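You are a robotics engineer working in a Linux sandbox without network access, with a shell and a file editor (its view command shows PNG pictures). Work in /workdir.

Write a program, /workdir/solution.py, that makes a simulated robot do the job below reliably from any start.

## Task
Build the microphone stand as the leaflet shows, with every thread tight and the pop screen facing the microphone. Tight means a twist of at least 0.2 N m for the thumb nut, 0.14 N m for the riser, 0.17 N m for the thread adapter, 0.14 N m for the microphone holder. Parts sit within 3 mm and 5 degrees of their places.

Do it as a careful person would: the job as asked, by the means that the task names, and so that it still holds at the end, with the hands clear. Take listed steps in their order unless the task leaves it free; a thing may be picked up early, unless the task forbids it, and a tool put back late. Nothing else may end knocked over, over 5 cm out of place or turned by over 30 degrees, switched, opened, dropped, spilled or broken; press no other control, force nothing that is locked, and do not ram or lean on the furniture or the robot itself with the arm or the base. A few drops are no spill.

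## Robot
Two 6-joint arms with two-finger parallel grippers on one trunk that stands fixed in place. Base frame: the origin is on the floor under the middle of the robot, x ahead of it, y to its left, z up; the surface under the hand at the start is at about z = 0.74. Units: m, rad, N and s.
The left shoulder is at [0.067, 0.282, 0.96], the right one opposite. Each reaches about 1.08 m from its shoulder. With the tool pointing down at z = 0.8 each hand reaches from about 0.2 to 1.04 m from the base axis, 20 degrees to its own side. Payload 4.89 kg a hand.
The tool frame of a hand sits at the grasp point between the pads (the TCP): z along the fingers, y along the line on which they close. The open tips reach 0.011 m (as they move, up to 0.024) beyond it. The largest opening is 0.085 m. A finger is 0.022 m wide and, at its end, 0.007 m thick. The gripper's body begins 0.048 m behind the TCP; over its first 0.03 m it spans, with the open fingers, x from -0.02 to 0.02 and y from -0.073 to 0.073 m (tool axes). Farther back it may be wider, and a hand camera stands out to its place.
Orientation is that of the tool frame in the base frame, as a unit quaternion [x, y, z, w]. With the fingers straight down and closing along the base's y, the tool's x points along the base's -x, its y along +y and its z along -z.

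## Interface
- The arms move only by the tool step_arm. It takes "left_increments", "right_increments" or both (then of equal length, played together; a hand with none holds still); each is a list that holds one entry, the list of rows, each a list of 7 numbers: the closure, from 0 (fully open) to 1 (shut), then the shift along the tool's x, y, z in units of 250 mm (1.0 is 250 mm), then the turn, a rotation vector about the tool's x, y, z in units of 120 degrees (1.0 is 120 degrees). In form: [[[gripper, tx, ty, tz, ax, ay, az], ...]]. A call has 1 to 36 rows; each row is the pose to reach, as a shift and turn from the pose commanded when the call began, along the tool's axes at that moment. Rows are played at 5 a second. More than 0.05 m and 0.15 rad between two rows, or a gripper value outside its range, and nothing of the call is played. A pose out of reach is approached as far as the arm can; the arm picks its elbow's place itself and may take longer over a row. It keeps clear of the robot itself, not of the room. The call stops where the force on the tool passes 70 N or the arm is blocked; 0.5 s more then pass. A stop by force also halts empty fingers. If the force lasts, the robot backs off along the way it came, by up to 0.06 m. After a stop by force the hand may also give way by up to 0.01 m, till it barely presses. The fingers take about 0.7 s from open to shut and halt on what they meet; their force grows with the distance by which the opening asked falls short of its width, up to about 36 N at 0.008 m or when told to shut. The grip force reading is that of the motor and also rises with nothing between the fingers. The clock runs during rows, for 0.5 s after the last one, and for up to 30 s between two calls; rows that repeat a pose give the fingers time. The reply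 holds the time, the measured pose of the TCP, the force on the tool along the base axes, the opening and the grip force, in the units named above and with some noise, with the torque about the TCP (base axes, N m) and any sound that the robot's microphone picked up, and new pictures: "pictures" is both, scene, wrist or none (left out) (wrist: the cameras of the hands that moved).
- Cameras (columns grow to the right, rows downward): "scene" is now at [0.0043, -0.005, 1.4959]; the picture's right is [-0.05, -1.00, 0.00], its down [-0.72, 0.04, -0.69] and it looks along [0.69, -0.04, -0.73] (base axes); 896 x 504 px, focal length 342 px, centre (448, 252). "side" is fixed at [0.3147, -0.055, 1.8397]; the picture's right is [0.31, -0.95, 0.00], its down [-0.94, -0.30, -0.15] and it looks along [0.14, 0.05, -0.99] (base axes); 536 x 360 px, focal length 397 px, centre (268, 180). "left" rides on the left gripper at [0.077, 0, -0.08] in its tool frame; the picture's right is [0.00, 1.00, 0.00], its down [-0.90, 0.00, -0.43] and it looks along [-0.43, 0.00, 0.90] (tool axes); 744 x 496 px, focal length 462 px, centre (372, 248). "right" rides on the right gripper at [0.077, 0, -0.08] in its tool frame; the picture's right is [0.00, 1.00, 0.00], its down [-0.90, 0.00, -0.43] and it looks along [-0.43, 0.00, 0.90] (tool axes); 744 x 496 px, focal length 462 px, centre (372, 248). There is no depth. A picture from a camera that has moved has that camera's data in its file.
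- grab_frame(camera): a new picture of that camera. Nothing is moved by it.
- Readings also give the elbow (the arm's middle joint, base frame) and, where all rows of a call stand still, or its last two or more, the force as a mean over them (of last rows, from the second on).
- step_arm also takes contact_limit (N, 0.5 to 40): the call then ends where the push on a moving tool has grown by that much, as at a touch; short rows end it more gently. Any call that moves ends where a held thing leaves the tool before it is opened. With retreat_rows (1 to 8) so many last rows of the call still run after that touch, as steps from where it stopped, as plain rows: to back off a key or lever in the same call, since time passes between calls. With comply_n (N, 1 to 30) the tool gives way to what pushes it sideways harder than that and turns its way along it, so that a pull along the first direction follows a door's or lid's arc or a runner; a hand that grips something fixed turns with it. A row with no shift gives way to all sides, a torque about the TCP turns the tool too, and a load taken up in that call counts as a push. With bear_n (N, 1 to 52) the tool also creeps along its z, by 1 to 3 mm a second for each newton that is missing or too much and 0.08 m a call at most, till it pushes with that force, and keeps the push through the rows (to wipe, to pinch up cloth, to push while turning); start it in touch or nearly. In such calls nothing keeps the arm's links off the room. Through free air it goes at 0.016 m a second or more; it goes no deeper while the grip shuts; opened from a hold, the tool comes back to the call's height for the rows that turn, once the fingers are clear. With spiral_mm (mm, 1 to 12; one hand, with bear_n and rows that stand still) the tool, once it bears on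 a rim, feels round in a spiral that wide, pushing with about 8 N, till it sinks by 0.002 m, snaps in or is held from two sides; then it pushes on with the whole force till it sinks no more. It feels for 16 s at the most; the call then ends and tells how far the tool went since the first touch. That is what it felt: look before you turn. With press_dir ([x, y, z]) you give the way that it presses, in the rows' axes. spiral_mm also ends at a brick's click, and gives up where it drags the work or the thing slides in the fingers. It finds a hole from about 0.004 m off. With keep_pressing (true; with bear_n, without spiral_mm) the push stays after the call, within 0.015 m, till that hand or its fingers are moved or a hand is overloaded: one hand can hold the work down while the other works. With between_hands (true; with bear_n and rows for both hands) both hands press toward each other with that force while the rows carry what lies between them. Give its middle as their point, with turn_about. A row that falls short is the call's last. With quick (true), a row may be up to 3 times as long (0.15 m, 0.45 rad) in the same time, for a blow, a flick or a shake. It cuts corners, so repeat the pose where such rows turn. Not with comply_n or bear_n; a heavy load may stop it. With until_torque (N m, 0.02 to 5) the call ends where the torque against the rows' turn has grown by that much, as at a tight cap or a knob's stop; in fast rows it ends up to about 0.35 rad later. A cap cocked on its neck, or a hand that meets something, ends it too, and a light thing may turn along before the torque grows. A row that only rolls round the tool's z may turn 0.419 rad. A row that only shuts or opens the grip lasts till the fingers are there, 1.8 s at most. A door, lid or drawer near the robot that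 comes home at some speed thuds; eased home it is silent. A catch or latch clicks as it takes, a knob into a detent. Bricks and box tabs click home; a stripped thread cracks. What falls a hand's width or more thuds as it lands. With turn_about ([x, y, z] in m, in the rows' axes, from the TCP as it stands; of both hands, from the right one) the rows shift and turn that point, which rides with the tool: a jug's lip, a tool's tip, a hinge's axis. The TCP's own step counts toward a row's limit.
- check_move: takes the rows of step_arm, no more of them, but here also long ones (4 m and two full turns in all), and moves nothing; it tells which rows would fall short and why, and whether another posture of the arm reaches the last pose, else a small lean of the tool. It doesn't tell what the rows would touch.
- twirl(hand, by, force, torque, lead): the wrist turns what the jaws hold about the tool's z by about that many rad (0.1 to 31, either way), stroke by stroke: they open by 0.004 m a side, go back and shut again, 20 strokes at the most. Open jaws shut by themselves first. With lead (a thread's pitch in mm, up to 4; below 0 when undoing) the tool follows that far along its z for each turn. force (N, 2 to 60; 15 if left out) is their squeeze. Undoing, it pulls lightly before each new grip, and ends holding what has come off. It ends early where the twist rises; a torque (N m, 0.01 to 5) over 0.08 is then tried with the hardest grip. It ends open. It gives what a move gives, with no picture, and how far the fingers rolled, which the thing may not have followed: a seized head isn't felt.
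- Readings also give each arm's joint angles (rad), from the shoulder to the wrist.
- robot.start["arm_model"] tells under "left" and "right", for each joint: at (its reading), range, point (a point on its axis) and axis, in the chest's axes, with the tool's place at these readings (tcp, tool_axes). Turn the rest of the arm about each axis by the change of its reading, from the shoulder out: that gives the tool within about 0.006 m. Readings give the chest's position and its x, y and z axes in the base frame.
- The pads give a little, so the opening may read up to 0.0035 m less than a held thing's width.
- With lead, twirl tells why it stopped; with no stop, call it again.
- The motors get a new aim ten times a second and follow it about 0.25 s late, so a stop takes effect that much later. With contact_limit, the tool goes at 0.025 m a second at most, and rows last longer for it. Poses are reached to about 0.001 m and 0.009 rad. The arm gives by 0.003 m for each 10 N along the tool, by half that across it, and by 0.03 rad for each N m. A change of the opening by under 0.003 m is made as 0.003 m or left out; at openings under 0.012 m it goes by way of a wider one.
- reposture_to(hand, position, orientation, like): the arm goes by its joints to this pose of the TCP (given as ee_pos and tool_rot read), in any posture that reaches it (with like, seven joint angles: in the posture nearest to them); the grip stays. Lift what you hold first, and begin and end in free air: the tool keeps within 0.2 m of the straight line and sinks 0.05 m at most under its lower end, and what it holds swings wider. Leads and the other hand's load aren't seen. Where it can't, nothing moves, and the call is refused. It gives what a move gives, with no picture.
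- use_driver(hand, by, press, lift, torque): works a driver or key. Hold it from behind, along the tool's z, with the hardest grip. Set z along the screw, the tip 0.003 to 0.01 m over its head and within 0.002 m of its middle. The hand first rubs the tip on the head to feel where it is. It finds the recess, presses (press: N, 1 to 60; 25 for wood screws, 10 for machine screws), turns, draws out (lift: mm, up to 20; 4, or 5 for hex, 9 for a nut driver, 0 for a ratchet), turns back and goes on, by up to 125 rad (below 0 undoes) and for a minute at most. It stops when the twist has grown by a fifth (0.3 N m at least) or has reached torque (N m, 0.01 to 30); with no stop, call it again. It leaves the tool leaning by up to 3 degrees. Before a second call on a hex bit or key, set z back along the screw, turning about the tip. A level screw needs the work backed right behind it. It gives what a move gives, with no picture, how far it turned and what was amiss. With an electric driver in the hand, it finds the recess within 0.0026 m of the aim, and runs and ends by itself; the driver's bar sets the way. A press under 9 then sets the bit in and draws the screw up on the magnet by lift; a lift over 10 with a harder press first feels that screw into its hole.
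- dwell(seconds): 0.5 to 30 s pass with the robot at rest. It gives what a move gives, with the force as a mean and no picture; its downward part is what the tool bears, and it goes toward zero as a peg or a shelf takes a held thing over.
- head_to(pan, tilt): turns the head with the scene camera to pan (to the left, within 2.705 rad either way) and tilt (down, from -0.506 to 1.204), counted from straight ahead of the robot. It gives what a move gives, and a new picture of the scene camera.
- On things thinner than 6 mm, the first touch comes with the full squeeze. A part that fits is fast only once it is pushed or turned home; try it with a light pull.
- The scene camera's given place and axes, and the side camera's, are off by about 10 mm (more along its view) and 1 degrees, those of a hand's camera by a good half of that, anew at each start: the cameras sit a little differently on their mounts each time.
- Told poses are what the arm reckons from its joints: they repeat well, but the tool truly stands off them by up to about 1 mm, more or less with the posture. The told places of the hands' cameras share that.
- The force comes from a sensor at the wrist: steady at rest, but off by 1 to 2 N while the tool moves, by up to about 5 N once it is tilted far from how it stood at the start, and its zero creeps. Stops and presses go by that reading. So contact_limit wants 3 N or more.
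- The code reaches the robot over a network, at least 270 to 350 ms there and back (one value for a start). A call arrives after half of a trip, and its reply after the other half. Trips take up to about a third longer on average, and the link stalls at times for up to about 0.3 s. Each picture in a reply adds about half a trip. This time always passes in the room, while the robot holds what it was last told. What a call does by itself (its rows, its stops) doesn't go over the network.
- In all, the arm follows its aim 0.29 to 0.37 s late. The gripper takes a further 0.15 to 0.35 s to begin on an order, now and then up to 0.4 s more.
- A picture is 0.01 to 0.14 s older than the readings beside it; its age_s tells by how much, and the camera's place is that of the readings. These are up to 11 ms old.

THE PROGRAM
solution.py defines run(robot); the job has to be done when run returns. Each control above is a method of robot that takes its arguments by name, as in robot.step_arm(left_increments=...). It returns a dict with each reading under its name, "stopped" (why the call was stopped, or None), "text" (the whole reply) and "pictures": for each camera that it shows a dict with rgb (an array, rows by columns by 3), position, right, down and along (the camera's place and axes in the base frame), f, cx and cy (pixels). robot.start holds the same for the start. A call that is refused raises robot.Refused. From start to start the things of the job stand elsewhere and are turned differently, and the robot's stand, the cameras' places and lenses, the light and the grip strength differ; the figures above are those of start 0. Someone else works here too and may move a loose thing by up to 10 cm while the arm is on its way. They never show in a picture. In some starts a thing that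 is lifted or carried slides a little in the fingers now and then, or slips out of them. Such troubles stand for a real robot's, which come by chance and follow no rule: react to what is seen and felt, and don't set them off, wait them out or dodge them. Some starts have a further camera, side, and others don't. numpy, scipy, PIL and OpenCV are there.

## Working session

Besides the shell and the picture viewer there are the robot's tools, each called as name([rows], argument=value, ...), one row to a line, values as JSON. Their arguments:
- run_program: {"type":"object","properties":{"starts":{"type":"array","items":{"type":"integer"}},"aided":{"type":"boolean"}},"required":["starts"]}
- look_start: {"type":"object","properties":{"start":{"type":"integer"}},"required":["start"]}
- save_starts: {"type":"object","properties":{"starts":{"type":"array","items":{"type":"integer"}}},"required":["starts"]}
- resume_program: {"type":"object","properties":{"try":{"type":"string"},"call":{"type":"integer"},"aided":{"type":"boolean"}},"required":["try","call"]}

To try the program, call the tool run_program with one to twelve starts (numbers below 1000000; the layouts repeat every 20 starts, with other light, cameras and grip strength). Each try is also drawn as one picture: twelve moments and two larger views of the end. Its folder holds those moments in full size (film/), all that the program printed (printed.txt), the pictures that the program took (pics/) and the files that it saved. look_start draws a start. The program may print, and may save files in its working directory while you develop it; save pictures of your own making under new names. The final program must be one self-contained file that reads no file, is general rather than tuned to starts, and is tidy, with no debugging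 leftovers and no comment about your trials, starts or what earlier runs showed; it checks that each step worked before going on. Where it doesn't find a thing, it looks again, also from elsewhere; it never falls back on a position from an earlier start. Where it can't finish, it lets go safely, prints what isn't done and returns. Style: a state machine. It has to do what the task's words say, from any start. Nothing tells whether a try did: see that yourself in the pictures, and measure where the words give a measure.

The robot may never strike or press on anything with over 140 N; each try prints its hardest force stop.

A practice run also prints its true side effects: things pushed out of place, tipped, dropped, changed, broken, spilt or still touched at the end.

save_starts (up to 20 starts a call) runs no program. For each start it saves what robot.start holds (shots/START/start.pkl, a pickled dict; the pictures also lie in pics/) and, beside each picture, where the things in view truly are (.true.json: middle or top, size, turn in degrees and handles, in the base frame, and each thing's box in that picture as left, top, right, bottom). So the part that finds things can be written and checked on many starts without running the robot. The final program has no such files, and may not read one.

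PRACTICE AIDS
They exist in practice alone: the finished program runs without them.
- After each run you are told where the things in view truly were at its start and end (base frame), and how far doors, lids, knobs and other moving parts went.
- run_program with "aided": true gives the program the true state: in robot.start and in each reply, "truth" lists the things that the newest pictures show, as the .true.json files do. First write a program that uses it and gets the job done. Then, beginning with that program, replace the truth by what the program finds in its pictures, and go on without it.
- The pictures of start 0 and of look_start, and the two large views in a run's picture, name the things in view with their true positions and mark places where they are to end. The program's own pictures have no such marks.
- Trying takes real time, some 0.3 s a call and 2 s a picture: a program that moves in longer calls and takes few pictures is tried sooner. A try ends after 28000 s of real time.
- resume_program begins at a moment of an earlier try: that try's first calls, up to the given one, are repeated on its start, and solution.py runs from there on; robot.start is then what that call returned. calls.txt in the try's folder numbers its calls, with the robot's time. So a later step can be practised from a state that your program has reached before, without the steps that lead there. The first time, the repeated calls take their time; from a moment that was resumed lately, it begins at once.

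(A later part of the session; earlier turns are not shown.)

```bash
cd /workdir && sed -n 1,330p src/f_plans.py
```

```text
# ------------------------------------------------------------------------------------------------
# The scene, and the planning of grips and ways in it
# ------------------------------------------------------------------------------------------------

MOST_LEAN = 62 * DEG
SEATED = 2.5 * MM
LYING_COST = 4  # of setting a part down on its side, which takes one more grip
DRAG_STANDOFF = 0.03


@dataclass
class Scene:
    """What is known to be on the bench."""

    bench: Bench
    base: Thing
    fixtures: dict
    loose: list = field(default_factory=list)
    done: int = 0  # how many of the steps are done
    failed: list = field(default_factory=list)  # poses of the hand at which a grip has failed
    column: Pose = field(default_factory=Pose)  # how the plate, with all that it carries, sits off the base's middle

    def seated(self, step):
        frame = self.base.pose if step.seat[:2].any() else self.base.pose @ self.column
        return Thing(step.kind, frame @ Pose(step.seat * MM))

    def in_block(self, quarters):
        """The pose of the pop screen in the block on its tray."""
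        return self.fixtures["collar tray"].pose @ Pose(BLOCK * MM, turn(UP * quarters * np.pi / 2))

    @property
    def stand(self):
        return [self.base] + [self.seated(step) for step in STEPS[:self.done]]

    @property
    def things(self):
        return self.stand + list(self.fixtures.values()) + self.loose

    @property
    def needed(self):
        return Counter(step.kind for step in STEPS[self.done:])

    @property
    def missing(self):
        return self.needed - Counter(thing.kind for thing in self.loose)

    def failures_at(self, tool):
        return sum(np.trace(np.abs(tool.R.T @ pose.R)) > 2.7 and norm(tool.p - pose.p) < 0.02 for pose in self.failed)

    def floor(self, points):
        """The height of the bench, a tray or the base under each point."""
        height = BASE_HEIGHT * (norm(points[..., :2] - self.base.pose.p[:2]) < 76 * MM)
        for tray in (self.fixtures[kind] for kind in TRAYS):
            local = np.abs(tray.pose.to_local(points)[..., :2])
            height = np.maximum(height, TRAY_HEIGHT * (local < tray.shape.solids[0].loops[0].max(0)).all(-1))
        return self.bench.height + height

    def sight_base(self, views, others=(), search=False):
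        """Fits the base to the views, near its last place or after a search; returns whether they show it."""
        start = Pose([*self.base.pose.p[:2], self.bench.height], self.base.pose.R)
        base = find_base(views, start.p, (0.15, 0.15), STEPS[:self.done]) if search else Thing("base", start)
        if base is None:
            return False
        for shift, yaw in [(0.01, 0.1)] * (2 * search) + [(0.002, 0.01)]:
            hiding = [Thing(step.kind, base.pose @ Pose(step.seat * MM)) for step in STEPS[:self.done]] + list(others)
            fit_pose(views, base, hiding, (10, 6, 4, 3, 2, 2), (shift, shift, 0.0007, *LEVEL, yaw))
        base.match = agreement(views, base, hiding)[0]
        if base.match < 0.45:
            return False
        self.base = base
        for plate in (thing for thing in hiding if thing.kind == "plate" and thing not in others):
            fit_pose(views, plate, hiding, (4, 3, 2, 2), (0.0004, 0.0004, 1e-4, *LEVEL, 0.01))
            self.column = Pose(base.pose.to_local(plate.pose.p) * [1, 1, 0])
        return True

    def sight_block(self, view, load):
        """Corrects the place of the pop screen's tray by a close view of its block."""
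        tray = self.fixtures["collar tray"]
        block = fit_pose([view], Thing("block", tray.pose), [load], slack=(0.001, 0.001, 1e-4, *LEVEL, 0.003))
        tray.pose = block.pose

    def sight_loose(self, view, thing):
        """Fits a loose part to a close view; returns whether that shows it."""
        others = self.things
        height, tilt = (1e-4, LEVEL[0]) if thing.standing else (0.001, 0.06)
        fit_pose([view], thing, others, (10, 7, 5, 3, 2, 2), (0.003, 0.003, height, tilt, tilt, 0.05))
        return agreement([view], thing, others)[0] > 0.45 * thing.match and tone_share(view, thing, others) > 0.3

    def sight_seated(self, views, step):
        """A step's part on or above its seat as the views show it, or None where they don't show it."""
        fits, others, seat = [], self.things, self.seated(step).pose
        for rise in np.arange(0, step.entry + 3, 3) * MM:
            thing = Thing(step.kind, seat.shifted(UP * rise))
            if step.kind == "pop screen":
                thing = fit_socketed(views, thing.pose, others)
            else:
                fit_pose(views, thing, others, (5, 3, 2, 2), (0.0003, 0.0003, 0.002, 0.003, 0.003, 0.01))
            match, offset = agreement(views, thing, others)[0], thing.pose.p - seat.p
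            if match > 0.3 and tone_share(views[-1], thing, others) > 0.4 and norm(offset[:2]) < 4 * MM:
                fits.append((match + 0.12 * (abs(offset[2]) < SEATED), thing))
        return max(fits, key=lambda fit: fit[0])[1] if fits else None

    def take_in(self, views, centre):
        """Brings the scene up to date with views of the region around the centre."""
        if agreement(views, self.base, self.things)[1] > 250 and not self.sight_base(views, self.loose):
            self.sight_base(views, search=True)
        for kind in TRAYS:
            tray = self.fixtures[kind]
            if norm(tray.pose.p - centre) < 0.12:
                self.fixtures[kind] = find_tray(views, kind, tray.pose.p, (0.12, 0.12)) or tray
        unseen, found, things = [], [], self.things
        for thing in self.loose:
            match, expected = agreement(views, thing, things)
            if expected < 25 or np.abs(thing.middle - centre)[:2].max() > SURVEY_RANGE - 0.02:
                unseen.append(thing)
            elif match > 0.75 * thing.match:
                found.append(thing)
        self.loose = found + unseen
        if self.missing["pop screen"]:
            fits = [fit_socketed(views, self.in_block(quarters), self.things) for quarters in (0, 1)]
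            pop = max(fits, key=lambda thing: thing.match)
            if pop.match < 0.45:
                pop = find_pop_screen(views, self.bench, self.things, centre)
            if pop:
                found.append(pop)
                self.loose.append(pop)
        found += find_parts(views, self.needed, self.bench, self.things, centre)
        self.keep_best(found, unseen)
        if self.missing and any(thing not in self.loose for thing in found):
            self.keep_best(found + find_parts(views, self.missing, self.bench, self.things, centre), unseen)

    def keep_best(self, found, unseen):
        """Keeps as many loose parts of each kind as are still needed; the rest were taken for the wrong kind."""
        ranked = sorted(found + unseen, key=lambda thing: 0.1 * (thing in unseen) - thing.match)
        self.loose = [thing for kind, count in self.needed.items()
                      for thing in [each for each in ranked if each.kind == kind][:count]]


def fit_socketed(views, pose, others):
    """The pop screen in a socket at about this pose, leaning as far as the socket's play allows."""
    fits = []
    for x, y in product((0, -1.5, 1.5), repeat=2):
        thing = Thing("pop screen", pose @ Pose(R=turn(np.array([x, y, 0]) * DEG)))
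        fit_pose(views, thing, others, (8, 5, 3, 2, 2), (0.001, 0.001, 0.001, 0.01, 0.01, 0.05))
        match, expected = agreement(views, thing, others)
        thing.match = match * (expected > 60)
        fits.append(thing)
    return max(fits, key=lambda thing: thing.match)


def slide_room(load, gap):
    """How far a load may have slid along the fingers without falling out."""
    return np.clip(tip_reach(gap) - load.skin[:, 2].min(), 6 * MM, 22 * MM)


def sight_load(view, load):
    """The part in the hand, in the tool frame, as the view shows it: it may have slid or tipped between the pads."""
    def fitted(offset, across, along, tip=0.05):
        thing = Thing(load.kind, view.tool @ load.pose.shifted(np.array(offset) * MM))
        slack = across * MM, MM, along * MM, 0.2 * tip, tip, 0.03
        fit_pose([view], thing, (), (8, 5, 3, 3, 2, 2), slack, view.tool.R)
        return Thing(load.kind, view.tool.inverse() @ thing.pose, agreement([view], thing)[0])

    def shift(fit):
        """How far the point between the pads has moved, in millimetres."""
        return fit.pose.to_world(load.pose.to_local(pinch)) / MM - pinch / MM

    def belief(fit):
        """One view hardly tells a slide along the fingers from one across them; the former is likelier."""
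        x, _, z = np.abs(shift(fit))
        return fit.match - 0.15 * np.clip(x - (1.5 if slim else 0.5), 0, 0.5) - (0.06 if slim else 0.02) * (z > 0.6)

    pinch, fits, slim = UP * 0.015, [], load.kind == "pop screen"
    slides = np.arange(-3, slide_room(load, view.gap) / MM, 3)
    anywhere = [*product((-3, 0, 3), [0], (0, 3, 7)), *np.outer(slides, view.tool.R[2] * [-1, 0, -1])]
    for offsets, across, along in (([(0, 0, 0)], 2, 0.3), (np.outer(slides, UP), 0.2, 3), (anywhere, 2, 2)):
        fits += [(fitted(offset, across, along), across, along) for offset in offsets]
        best, across, along = max(fits, key=lambda fit: belief(fit[0]))
        if best.match > 0.5 and not slim and abs(shift(best)[0]) < 0.65:
            break
    if angle_between(best.pose.z, load.pose.z) * load.shape.reach < 1.5 * MM:
        best = fitted((best.middle - load.middle) / MM, across, along, LEVEL[0])
    return best if best.match > 0.3 else load


class Space:
    """The room that the scene, the wall beside the bench and the other arm leave to an arm."""

    PLENTY = 12 * MM
    MARGINS = np.array([1.5] * 4 + [2.5] * 4 + [4, 4, 6, 6]) * MM  # for each of the hand's boxes
    LINK_MARGIN = 12 * MM

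    def __init__(self, scene, arm, without=()):
        self.scene, self.linkage = scene, arm.linkage
        points = np.concatenate([thing.skin for thing in scene.things if thing not in without])
        flush = [scene.floor(points + way * 4 * MM) > points[:, 2] - MM for way in (EX, -EX, EY, -EY)]
        self.things = points[~np.all(flush, 0)]
        self.points = np.concatenate([self.things, arm.keep_out])
        high = self.points[self.points[:, 2] > scene.bench.height + 0.04]
        self.high = high[np.unique(np.round(high / (10 * MM)), axis=0, return_index=True)[1]]
        self.movable = [thing for thing in scene.loose if thing not in without and thing.kind != "pop screen"]
        self.wall = scene.bench.high[1] + 12 * MM

    @cached_property
    def plan_view(self):
        return KDTree(self.things[:, :2])

    def clearance(self, points):
        """How far each of the points is from the nearest thing, as seen from above."""
        return self.plan_view.query(points[:, :2])[0]

    def room(self, tool, gap, load=None):
        """By how much the arm clears everything beyond its margins, at most PLENTY; negative where it doesn't."""
        links = self.linkage.links(tool)
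        if links is None:
            return -np.inf
        ends = np.array([[min(a[2], b[2]) - radius, max(a[1], b[1]) + radius] for a, b, radius in links])
        if ends[:, 0].min() < self.scene.bench.height + 0.035:
            return -np.inf
        room = min(self.box_room(tool, gripper_boxes(gap), self.MARGINS), self.wall - ends[:, 1].max())
        if load is not None:
            skin = load.shape.skin
            room = min(room, self.box_room(tool @ load.pose, np.array([[skin.min(0), skin.max(0)]]), 0.0))
        if room > -np.inf:
            high = self.high[self.high[:, 2] > ends[:, 0].min() - self.LINK_MARGIN - self.PLENTY]
            room = min(room, min(segment_distance(a, b, high) - radius for a, b, radius in links) - self.LINK_MARGIN)
        return room

    def box_room(self, frame, boxes, margins):
        corners = frame.to_world(box_corners(boxes))
        if ((corners[..., 2] - self.scene.floor(corners)).min(1) < margins - MM).any():
            return -np.inf
        local = frame.to_local(self.points)
        near = ((local > boxes.min((0, 1)) - 2 * self.PLENTY) & (local < boxes.max((0, 1)) + 2 * self.PLENTY)).all(1)
        return min((box_distances(boxes, local[near]) - margins).min(), self.wall - corners[..., 1].max(), self.PLENTY)

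    def least_room(self, poses, gap, load=None, too_little=-MM):
        least = self.PLENTY
        for pose in poses:
            least = min(least, self.room(pose, gap, load))
            if least < too_little:
                break
        return least

    def shaft(self, tool, gap, lift=0.045):
        """The room for going straight up from a pose, which the arm must be able to do by the lift at least."""
        if abs(self.linkage.roll(tool)) > ROLL_LIMIT:
            return -np.inf
        return self.least_room((tool.shifted(UP * rise) if rise <= lift else self.linkage.raised(tool, tool.p[2] + rise)
                                for rise in (0, 0.008, 0.02, 0.032, 0.045, 0.075, 0.11, 0.16)), gap)

    def way(self, waypoints):
        """Poses at short steps along the straight ways between the waypoints."""
        for start, goal in zip(waypoints, waypoints[1:]):
            shift, rotation = self.linkage.distance(start, goal)
            yield from self.linkage.between(start, goal, np.linspace(0, 1, 3 + int(shift / 0.02 + rotation / 0.15)))

    def route(self, start, goal, gap, load=None):
        """Waypoints up, across and down, as low as is safe even if a loose part nearby has been moved."""
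        load = load and Thing(load.kind, load.pose.shifted(UP * slide_room(load, gap) / 2))
        line = np.linspace(start.p, goal.p, 12)[:, :2]
        tops = [thing.skin[:, 2].max() for thing in self.movable if norm(line - thing.middle[:2]).min() < 0.2]
        body = np.concatenate([box_corners(gripper_boxes(gap)).reshape(-1, 3)] + ([load.skin] if load else []))
        hang = max(-(body @ pose.R[2]).min() for pose in (start, goal))
        lowest = max(tops + [self.scene.bench.height + 0.04]) + 0.015 + hang
        heights = np.arange(lowest, max(lowest, 1.2) + 0.05, 0.025)
        detours = [np.zeros(3)] + [way * length for length in (0.1, 0.2) for way in (-EX, EX, EY, -EY)]
        best, best_room = None, -self.LINK_MARGIN / 2
        for height, detour in sorted(product(heights, detours), key=lambda each: each[0] + norm(each[1])):
            waypoints = [self.linkage.raised(pose, height) for pose in (start, goal)]
            if detour.any():
                half = self.linkage.between(*waypoints, [0.5])[0]
                position = np.r_[half.p[:2], max(height, half.p[2])] + detour
                waypoints.insert(1, self.linkage.tool(position, half.z, self.linkage.roll(half)))
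            room = self.least_room(self.way(waypoints), gap, load, best_room + MM)
            if room > best_room + MM:
                best, best_room = waypoints + [goal], room
            if best_room > self.PLENTY - 2 * MM:
                break
        if best is None:
            raise Trouble("there is no clear way for the arm")
        return best


@dataclass
class Grip:
    """A way to take a part, and where to set it down if it isn't mounted from this grip."""

    thing: Thing
    part: Part
    hold: Pose  # the part in the tool frame
    opening: float
    cost: float = 0.0
    place: Pose = None

    @property
    def tool(self):
        return self.thing.pose @ self.hold.inverse()

    @property
    def standoff(self):
        return standoff(Thing(self.thing.kind, self.hold), self.opening)


@dataclass
class Drag:
    """A pose of the shut hand on top of a part, and the shift by which it draws the part into the open."""

    thing: Thing
    tool: Pose
    shift: np.ndarray
    cost: float


def standoff(load, opening):
    """How far back along the fingers their tips are well clear of a part between them."""
    return tip_reach(opening) - load.skin[:, 2].min() + 0.02


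def crowding(room):
    """The cost of working with this little room."""
    return np.inf if room < -0.7 * MM else 1.5 * (1 - min(room, 5 * MM) / (5 * MM)) ** 2


def hold_of(part, azimuth, lean, height, depth):
    """A part in the tool frame, the finger tips reaching depth beyond the point of its axis at this height."""
    axes = turn(UP * azimuth) @ TOOL_DOWN @ turn(EY * lean)
    return Pose(UP * height * MM + axes[:, 2] * (depth * MM - tip_reach(part.width * MM)), axes).inverse()
```

```bash
cd /workdir && sed -n 330,630p src/f_plans.py
```

```text
    return Pose(UP * height * MM + axes[:, 2] * (depth * MM - tip_reach(part.width * MM)), axes).inverse()


def holds_from_above(thing):
    """Holds along a part's axis, or leaning a little, that take enough of its side; each with its cost."""
    part = PARTS[thing.kind]
    azimuths = (0, np.pi) if thing.kind == "pop screen" else np.arange(0, 360, 10) * DEG
    highest = part.band[1] - (2.6 if thing.standing else 4.5)
    return [(hold_of(part, azimuth, lean, tip + 6.5 * abs(lean), 0), 0.4 * rank + 5 * abs(lean))
            for rank, tip in enumerate(part.tips) for azimuth in azimuths for lean in np.arange(-14, 15, 7) * DEG
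            if tip + 6.5 * abs(lean) < highest]


def leaning_holds(thing, part):
    """Holds across a part's axis at all leans, with the fingers closing about level; long contact costs least."""
    low, high = part.band
    line = np.outer(np.arange(low, high, 0.5) * MM, UP)
    level_in_part = heading(np.cross(thing.pose.R[2], UP)) - np.pi / 2
    on_end = abs(thing.pose.z[2]) > np.cos(20 * DEG)
    azimuths = np.arange(0, 360, 20) if on_end else np.add.outer((0, 180), (0, -12, 12)).ravel()
    depths, found = (9, 4, 2, 0, -2) if part in POP_FROM_THE_SIDE else (12, 9, 6.5, 4), []
    for lean, height, depth in product(np.r_[-170:181:10], np.linspace(low - 3, high + 3, 6), depths):
        x, _, z = (hold_of(part, 0, lean * DEG, height, depth).to_world(line) / MM).T
        back = tip_reach(part.width * MM) / MM - z
        contact = 0.5 * ((np.abs(x) < 10) & (back > 0.8) & (back < 36) & (back > np.abs(x) - 7.5)).sum()
        if contact >= min(4.5, 0.8 * (high - low)) and back.max() > 4:
            cost = 1.2 - 0.08 * min(contact, 15) + 0.4 * max(7 - back.max(), 0)
            found += [(hold_of(part, level_in_part + azimuth * DEG, lean * DEG, height, depth), cost)
                      for azimuth in azimuths]
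    return found


def end_holds(part):
    """Holds between a part's end faces, at all turns about its axis; each with its cost."""
    half, tip = part.width * MM / 2, tip_reach(part.width * MM)
    return [(Pose([x * MM, side * half, tip - depth * MM], turn(EY * spin) @ turn(EX * side * np.pi / 2)),
             0.1 * (abs(x) - depth))
            for side, spin, x, depth in product((1, -1), np.arange(0, 360, 10) * DEG, (0, -4, 4), (7, 4))]


def lean_of(pose):
    return angle_between(pose.z, -UP)


def pick_room(space, grip):
    tool, width = grip.tool, grip.part.width * MM
    if box_distances(gripper_boxes(grip.opening), grip.hold.to_world(grip.thing.shape.skin)).min() < MM:
        return -np.inf
    room = space.shaft(tool, width, 0.032)
    if room > -MM:
        approach = [tool.shifted(-tool.z * back) for back in np.linspace(0, grip.standoff, 5)]
        room = min(room, space.least_room(approach, grip.opening), space.shaft(approach[-1], grip.opening, 0))
    return room


def cheapest_grip(space, thing, part, holds, finish):
    """The best of these holds, each with its cost, that is clear at the part and for which finish finds a way."""
    plays = ((9, 0), (6, 0.5)) if thing.standing else ((14, 0), (9, 0.4))
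    grips = []
    for hold, cost in holds:
        tool = thing.pose @ hold.inverse()
        if lean_of(tool) < MOST_LEAN:
            cost += 0.5 * lean_of(tool) ** 2 + 0.03 * abs(space.linkage.roll(tool)) + 2 * abs(tool.R[2, 1])
            cost += space.scene.failures_at(tool)
            grips += [Grip(thing, part, hold, (part.width + play) * MM, cost + extra) for play, extra in plays]
    best, least, dead_ends = None, np.inf, Counter()
    for grip in sorted(grips, key=lambda each: each.cost):
        if grip.cost > least - 0.15:
            break
        attitude = tuple(np.round(grip.hold.R if part.symmetry == 2 else grip.hold.z[::2], 2).ravel())
        grip.cost += crowding(pick_room(space, grip)) if dead_ends[attitude] < 3 else np.inf
        if grip.cost < least:
            extra, grip.place = finish(grip)
            dead_ends[attitude] += extra == np.inf
            grip.cost += extra
            if grip.cost < least:
                best, least = grip, grip.cost
    return best


def plan_mount(space, step, part, hold, roll=0.0):
    """The cost and the pose at which a part so held is best put on its seat."""
    seat = space.scene.seated(step).pose
    gap, outward = (part.width + 9) * MM, unit(seat.p - space.scene.base.pose.p) * [1, 1, 0]
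    goals = [seat @ Pose(R=turn(UP * 2 * np.pi * k / part.symmetry)) for k in range(part.symmetry)]
    tools = [goal @ hold.inverse() for goal in goals]
    if part.torque and space.least_room(tools, gap) < -0.7 * MM:
        return np.inf, None
    rolls = np.array([space.linkage.roll(tool) for tool in tools])
    costs = 0.05 * np.abs(rolls - roll) + [0.3 * (norm(outward) - tool.R[:, 0] @ outward) for tool in tools]
    costs[(rolls > ROLL_LIMIT - FIRST_TURN) & bool(part.torque)] = np.inf
    costs[(np.abs(rolls) > ROLL_LIMIT - TWIST) & part.flat] = np.inf
    best = np.inf, None
    for k in np.argsort(costs):
        if costs[k] < best[0]:
            room = space.shaft(tools[k], gap) if lean_of(tools[k]) < MOST_LEAN else -np.inf
            if part.flat and room > -MM:
                tip = tools[k].shifted(UP * (step.entry * MM - TWIST_DEPTH))
                room = min(room, space.least_room([tip.turned(turn(UP * way * TWIST), seat.p) for way in (-1, 1)], gap))
            if part in POP_FROM_THE_SIDE and room > -MM:
                back = tools[k].shifted(-tools[k].z * standoff(Thing(step.kind, hold), gap))
                room = min(room, space.least_room(space.way([tools[k], back]), gap), space.shaft(back, gap, 0))
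            best = min(best, (costs[k] + 0.3 * crowding(room), goals[k]), key=lambda each: each[0])
    return best


def free_spots(space, thing):
    """Level places, well away from everything, where a part may be set down; the nearest come first."""
    scene = space.scene
    centre = scene.fixtures["collar tray"].pose.p if thing.kind == "pop screen" else thing.middle
    spots = grid(centre, 0.45, 0.45, 0.02).reshape(-1, 3)
    spots = spots[scene.bench.holds(spots, 0.06) & (norm((spots - scene.base.pose.p)[:, :2]) > 0.15)]
    spots[:, 2] = scene.floor(spots)
    clearance = space.clearance(spots) - min(thing.shape.reach, 0.045)
    remoteness = norm(spots - centre) + np.maximum(norm(spots - space.linkage.shoulder) - 0.7, 0)
    found, apart = [], max(0.05, 0.8 * thing.shape.reach)
    for k in np.argsort(remoteness - 2 * np.minimum(clearance, 0.06)):
        if len(found) < 24 and clearance[k] > 0.02 and all(norm(spots[k] - spot) > apart for spot in found):
            if space.shaft(Pose(spots[k] + UP * 0.03, TOOL_DOWN), 0.04) > 5 * MM:
                found.append(spots[k])
    return found


def resting_ways(scene, grip):
    """The ways, best first, in which a part so held can meet a level floor, and what each costs."""
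    kind, part, closing = grip.thing.kind, grip.part, grip.hold.R[1]
    tilts = [] if kind == "pop screen" and norm(grip.thing.pose.p - scene.in_block(0).p) < 5 * MM else [(0, 0)]
    if part.flat:
        tilts += [(side * tilt, 0.02 * tilt) for tilt in (15, 30, 45) for side in (1, -1)]
    if part.reversible:
        tilts = [(tilt + flip, cost) for tilt, cost in tilts for flip in (0, 180)]
    if kind != "plate" and not part.flat and (kind != "pop screen" or abs(closing[1]) < 0.3):
        tilts += [(90, LYING_COST), (-90, LYING_COST)]
    if kind != "pop screen" and not part.reversible and grip.thing.pose.tilt > 150 * DEG:
        tilts += [(180, 3 * LYING_COST)]
    ways = [(turn(closing * tilt * DEG), cost) for tilt, cost in tilts]
    boxes = [box_corners(gripper_boxes((part.width + play) * MM)) for play in (0, 14)]
    for rotation, cost in ways if abs(closing[2]) < 0.5 else [(TOOL_DOWN @ grip.hold.R, LYING_COST)]:
        waist = rotation[:, 2] * np.mean(part.band) * MM
        resting = Pose([*-waist[:2], -(SHAPES[kind].skin @ rotation[2]).min()], rotation)
        tool = resting @ grip.hold.inverse()
        fall = max((Space.MARGINS - MM - tool.to_world(boxes)[..., 2].min((0, 2))).max(), 0)
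        if lean_of(tool) < MOST_LEAN and (fall == 0 or (fall < 2.5 * MM and lean_of(tool) < 15 * DEG and part.reversible)):
            yield resting.shifted(UP * fall), cost + 0.5 * lean_of(tool) ** 2 + 2 * (fall > 0)


@lru_cache(2000)
def room_to_stand_up(space, spot, yaw):
    """Whether the hand, its camera uppermost, can come at a part lying along this heading from over its top end."""
    axis, across = level(yaw), level(yaw + np.pi / 2)
    for lean, back in product((45 * DEG, 58 * DEG), (0.015, 0.09)):
        pointing = -UP * np.cos(lean) - axis * np.sin(lean)
        tool = Pose(spot + UP * 0.02 - pointing * back, np.c_[np.cross(across, pointing), across, pointing])
        if abs(space.linkage.roll(tool)) > ROLL_LIMIT - 0.3 or space.shaft(tool, 0.04) < 5 * MM:
            return False
    return True


def plan_place(space, grip, spots):
    """The cost and the pose at which a part so held is best set down: upright, or else on its side."""
    scene, skin, gap = space.scene, grip.thing.shape.skin, (grip.part.width + 14) * MM
    for resting, cost in resting_ways(scene, grip):
        upright = abs(resting.z[2]) > 0.5
        in_block = upright and grip.thing.kind == "pop screen"
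        for spot in [None] if in_block else spots:
            if in_block:
                goals = [scene.in_block(quarters) for quarters in range(4)]
            else:
                goals = [Pose(spot, turn(UP * (yaw - heading(resting.z)))) @ resting
                         for yaw in np.arange(0, 360, 15) * DEG if upright or room_to_stand_up(space, tuple(spot), yaw)]
                goals = [goal for goal in goals if scene.bench.holds(goal.to_world(skin), 0.03).all()
                         and space.clearance(goal.to_world(skin[::7])).min() > 8 * MM]
            for goal in sorted(goals, key=lambda goal: abs(space.linkage.roll(goal @ grip.hold.inverse()))):
                tool = goal @ grip.hold.inverse()
                if all(space.shaft(tool.shifted(-tool.z * back), gap) > 4 * MM for back in (0, grip.standoff)):
                    return cost, goal
    return np.inf, None


def plan_direct(space, thing, step):
    """A grip from which the part can be mounted at once, or None."""
    def finish(grip):
        return plan_mount(space, step, grip.part, grip.hold)[0], None

    part, grip = PARTS[thing.kind], None
    if thing.standing or (not part.torque and thing.pose.tilt < (50 if thing.kind == "pop screen" else 15) * DEG):
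        grip = cheapest_grip(space, thing, part, holds_from_above(thing), finish)
    for part in POP_FROM_THE_SIDE * (thing.kind == "pop screen"):
        grip = grip or cheapest_grip(space, thing, part, leaning_holds(thing, part), finish)
    return grip


def plan_shift(space, thing):
    """A grip with which the part can be set down at a free place, or None."""
    def finish(grip):
        cost, place = plan_place(space, grip, spots)
        return cost - next(resting_ways(space.scene, grip))[1], place

    def cheapest(part, holds):
        holds = [(hold, cost + way[1]) for hold, cost in holds if lean_of(thing.pose @ hold.inverse()) < MOST_LEAN
                 for way in islice(resting_ways(space.scene, Grip(thing, part, hold, 0.0)), 1)]
        return cheapest_grip(space, thing, part, holds, finish)

    part, spots = PARTS[thing.kind], free_spots(space, thing)
    if thing.kind == "pop screen":
        return next(filter(None, (cheapest(part, leaning_holds(thing, part)) for part in POP_FROM_THE_SIDE)), None)
    grip = cheapest(part, holds_from_above(thing) + (leaning_holds(thing, part) if thing.shape.round else []))
    if grip is None and part.length and abs(thing.pose.z[2]) < 0.3:
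        by_ends = replace(part, width=part.length)
        grip = cheapest(by_ends, end_holds(by_ends))
    return grip


def open_ways(space, thing):
    """Level shifts by which a part can slide over its floor to where it has more room, each with that room."""
    def overlap(shift):
        return sum(other.shape.inside(other.pose.to_local(skin + shift)).sum() for other in near)

    def room(shift):
        return min(obstacles.query((skin + shift)[:, :2])[0].min(), 0.04)

    scene, skin, found = space.scene, thing.skin + UP * MM, []
    near = [other for other in scene.things if other is not thing and norm(other.middle - thing.middle) < 0.35]
    obstacles = KDTree(space.things[space.things[:, 2] > skin[:, 2].min() + MM, :2])
    floor, most = scene.floor(thing.middle), overlap(0) + 1
    for way in map(level, np.arange(0, 360, 15) * DEG):
        shifts = []
        for length in np.arange(4 * MM, 0.04 + thing.shape.reach / 2, 4 * MM):
            ahead = thing.middle + way * (length + 4 * MM)
            if overlap(way * length) > most or scene.floor(ahead) != floor or not scene.bench.holds(ahead, 0.05):
                break
            shifts.append(way * length)
        found += [(shift, room(shift)) for shift in shifts[:2:-3]]
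    return [(shift, gain) for shift, gain in found if gain > room(0) + 2 * MM]


def plan_drag(space, thing):
    """A way to draw a part that can't be gripped out of its corner, or None."""
    tips, drags = box_corners(gripper_boxes(0)[:4]).reshape(-1, 3), []
    for (shift, room), lead in product(open_ways(space, thing), (0, 0.35, 0.7)):
        anchor = thing.middle + unit(shift) * lead * thing.shape.reach
        under = thing.skin[norm((thing.skin - anchor)[:, :2]) < 7 * MM]
        if len(under) < 6:
            continue
        for (lean, aside), roll in product([(0, 0), *product((20, 40), (0, 45, -45))], np.arange(-2.4, 2.5, 0.8)):
            pointing = -UP * np.cos(lean * DEG) - level(heading(shift) + aside * DEG) * np.sin(lean * DEG)
            axes = space.linkage.tool(anchor, pointing, roll).R
            heights = tips @ axes[2]
            lowest = axes @ tips[heights < heights.min() + MM].mean(0)
            tool = Pose(np.r_[anchor[:2], under[:, 2].max()] - lowest, axes)
            cost = lead * (1 if thing.shape.round else -1) + 0.02 * lean + 0.05 * abs(roll) - 100 * room
            drags.append(Drag(thing, tool, shift, cost + 3 * space.scene.failures_at(tool)))
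    for drag in sorted(drags, key=lambda each: each.cost)[:4000]:
        poses = [drag.tool.shifted(drag.shift * share) for share in np.linspace(0, 1, 5)]
        backs = [pose.shifted(-pose.z * back) for pose in poses[::4] for back in (0.015, DRAG_STANDOFF)]
        if space.least_room(poses + backs, 0, None, 0) > 0 and all(space.shaft(pose, 0, 0) > 0 for pose in backs[1::2]):
            return drag
    return None


def plan_step(scene, arms, step):
    """The arm and the grip or drag with which to go on: on a part for this step, or else on what is in its way."""
    def best_of(things, planner, *ignored):
        found = []
        for rank in (0, 1):
            for thing in things:
                arm = sorted(arms, key=lambda arm: -arm.linkage.side * thing.middle[1])[rank]
                grip = planner(Space(scene, arm, [thing, *ignored]), thing)
                found += [(arm, grip)] if grip else []
            if any(grip.cost < LYING_COST for _, grip in found):
                break
        return min(found, key=lambda plan: plan[1].cost, default=None)

    def direct(space, thing):
        return plan_direct(space, thing, step)

    def gap(thing, places):
        return min(norm((thing.middle - place)[:2]) for place in places)

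    def on_base(things):
        return [thing for thing in things if gap(thing, [scene.base.pose.p]) < 0.085]

    def plans():
        yield best_of(on_base(parts), direct) or best_of(on_base(parts), plan_shift)
        yield best_of(parts, direct) or best_of(on_base(others), plan_shift) or best_of(parts, plan_shift)
        yield from (best_of([thing], plan_shift) for thing in others if best_of(parts, plan_shift, thing))
        yield best_of(parts, plan_drag)
        yield from (best_of([thing], plan_shift) for thing in others)

    parts = [thing for thing in scene.loose if thing.kind == step.kind]
    parts = [thing for thing in parts if gap(thing, [scene.seated(step).pose.p]) < 5 * MM] or parts
    places = [thing.middle for thing in parts]
    others = [thing for thing in scene.loose if thing not in parts and (gap(thing, places) < 0.12 or on_base([thing]))]
    others.sort(key=lambda thing: (thing.kind == "pop screen", gap(thing, places)))
    return next(filter(None, plans()), None)
```

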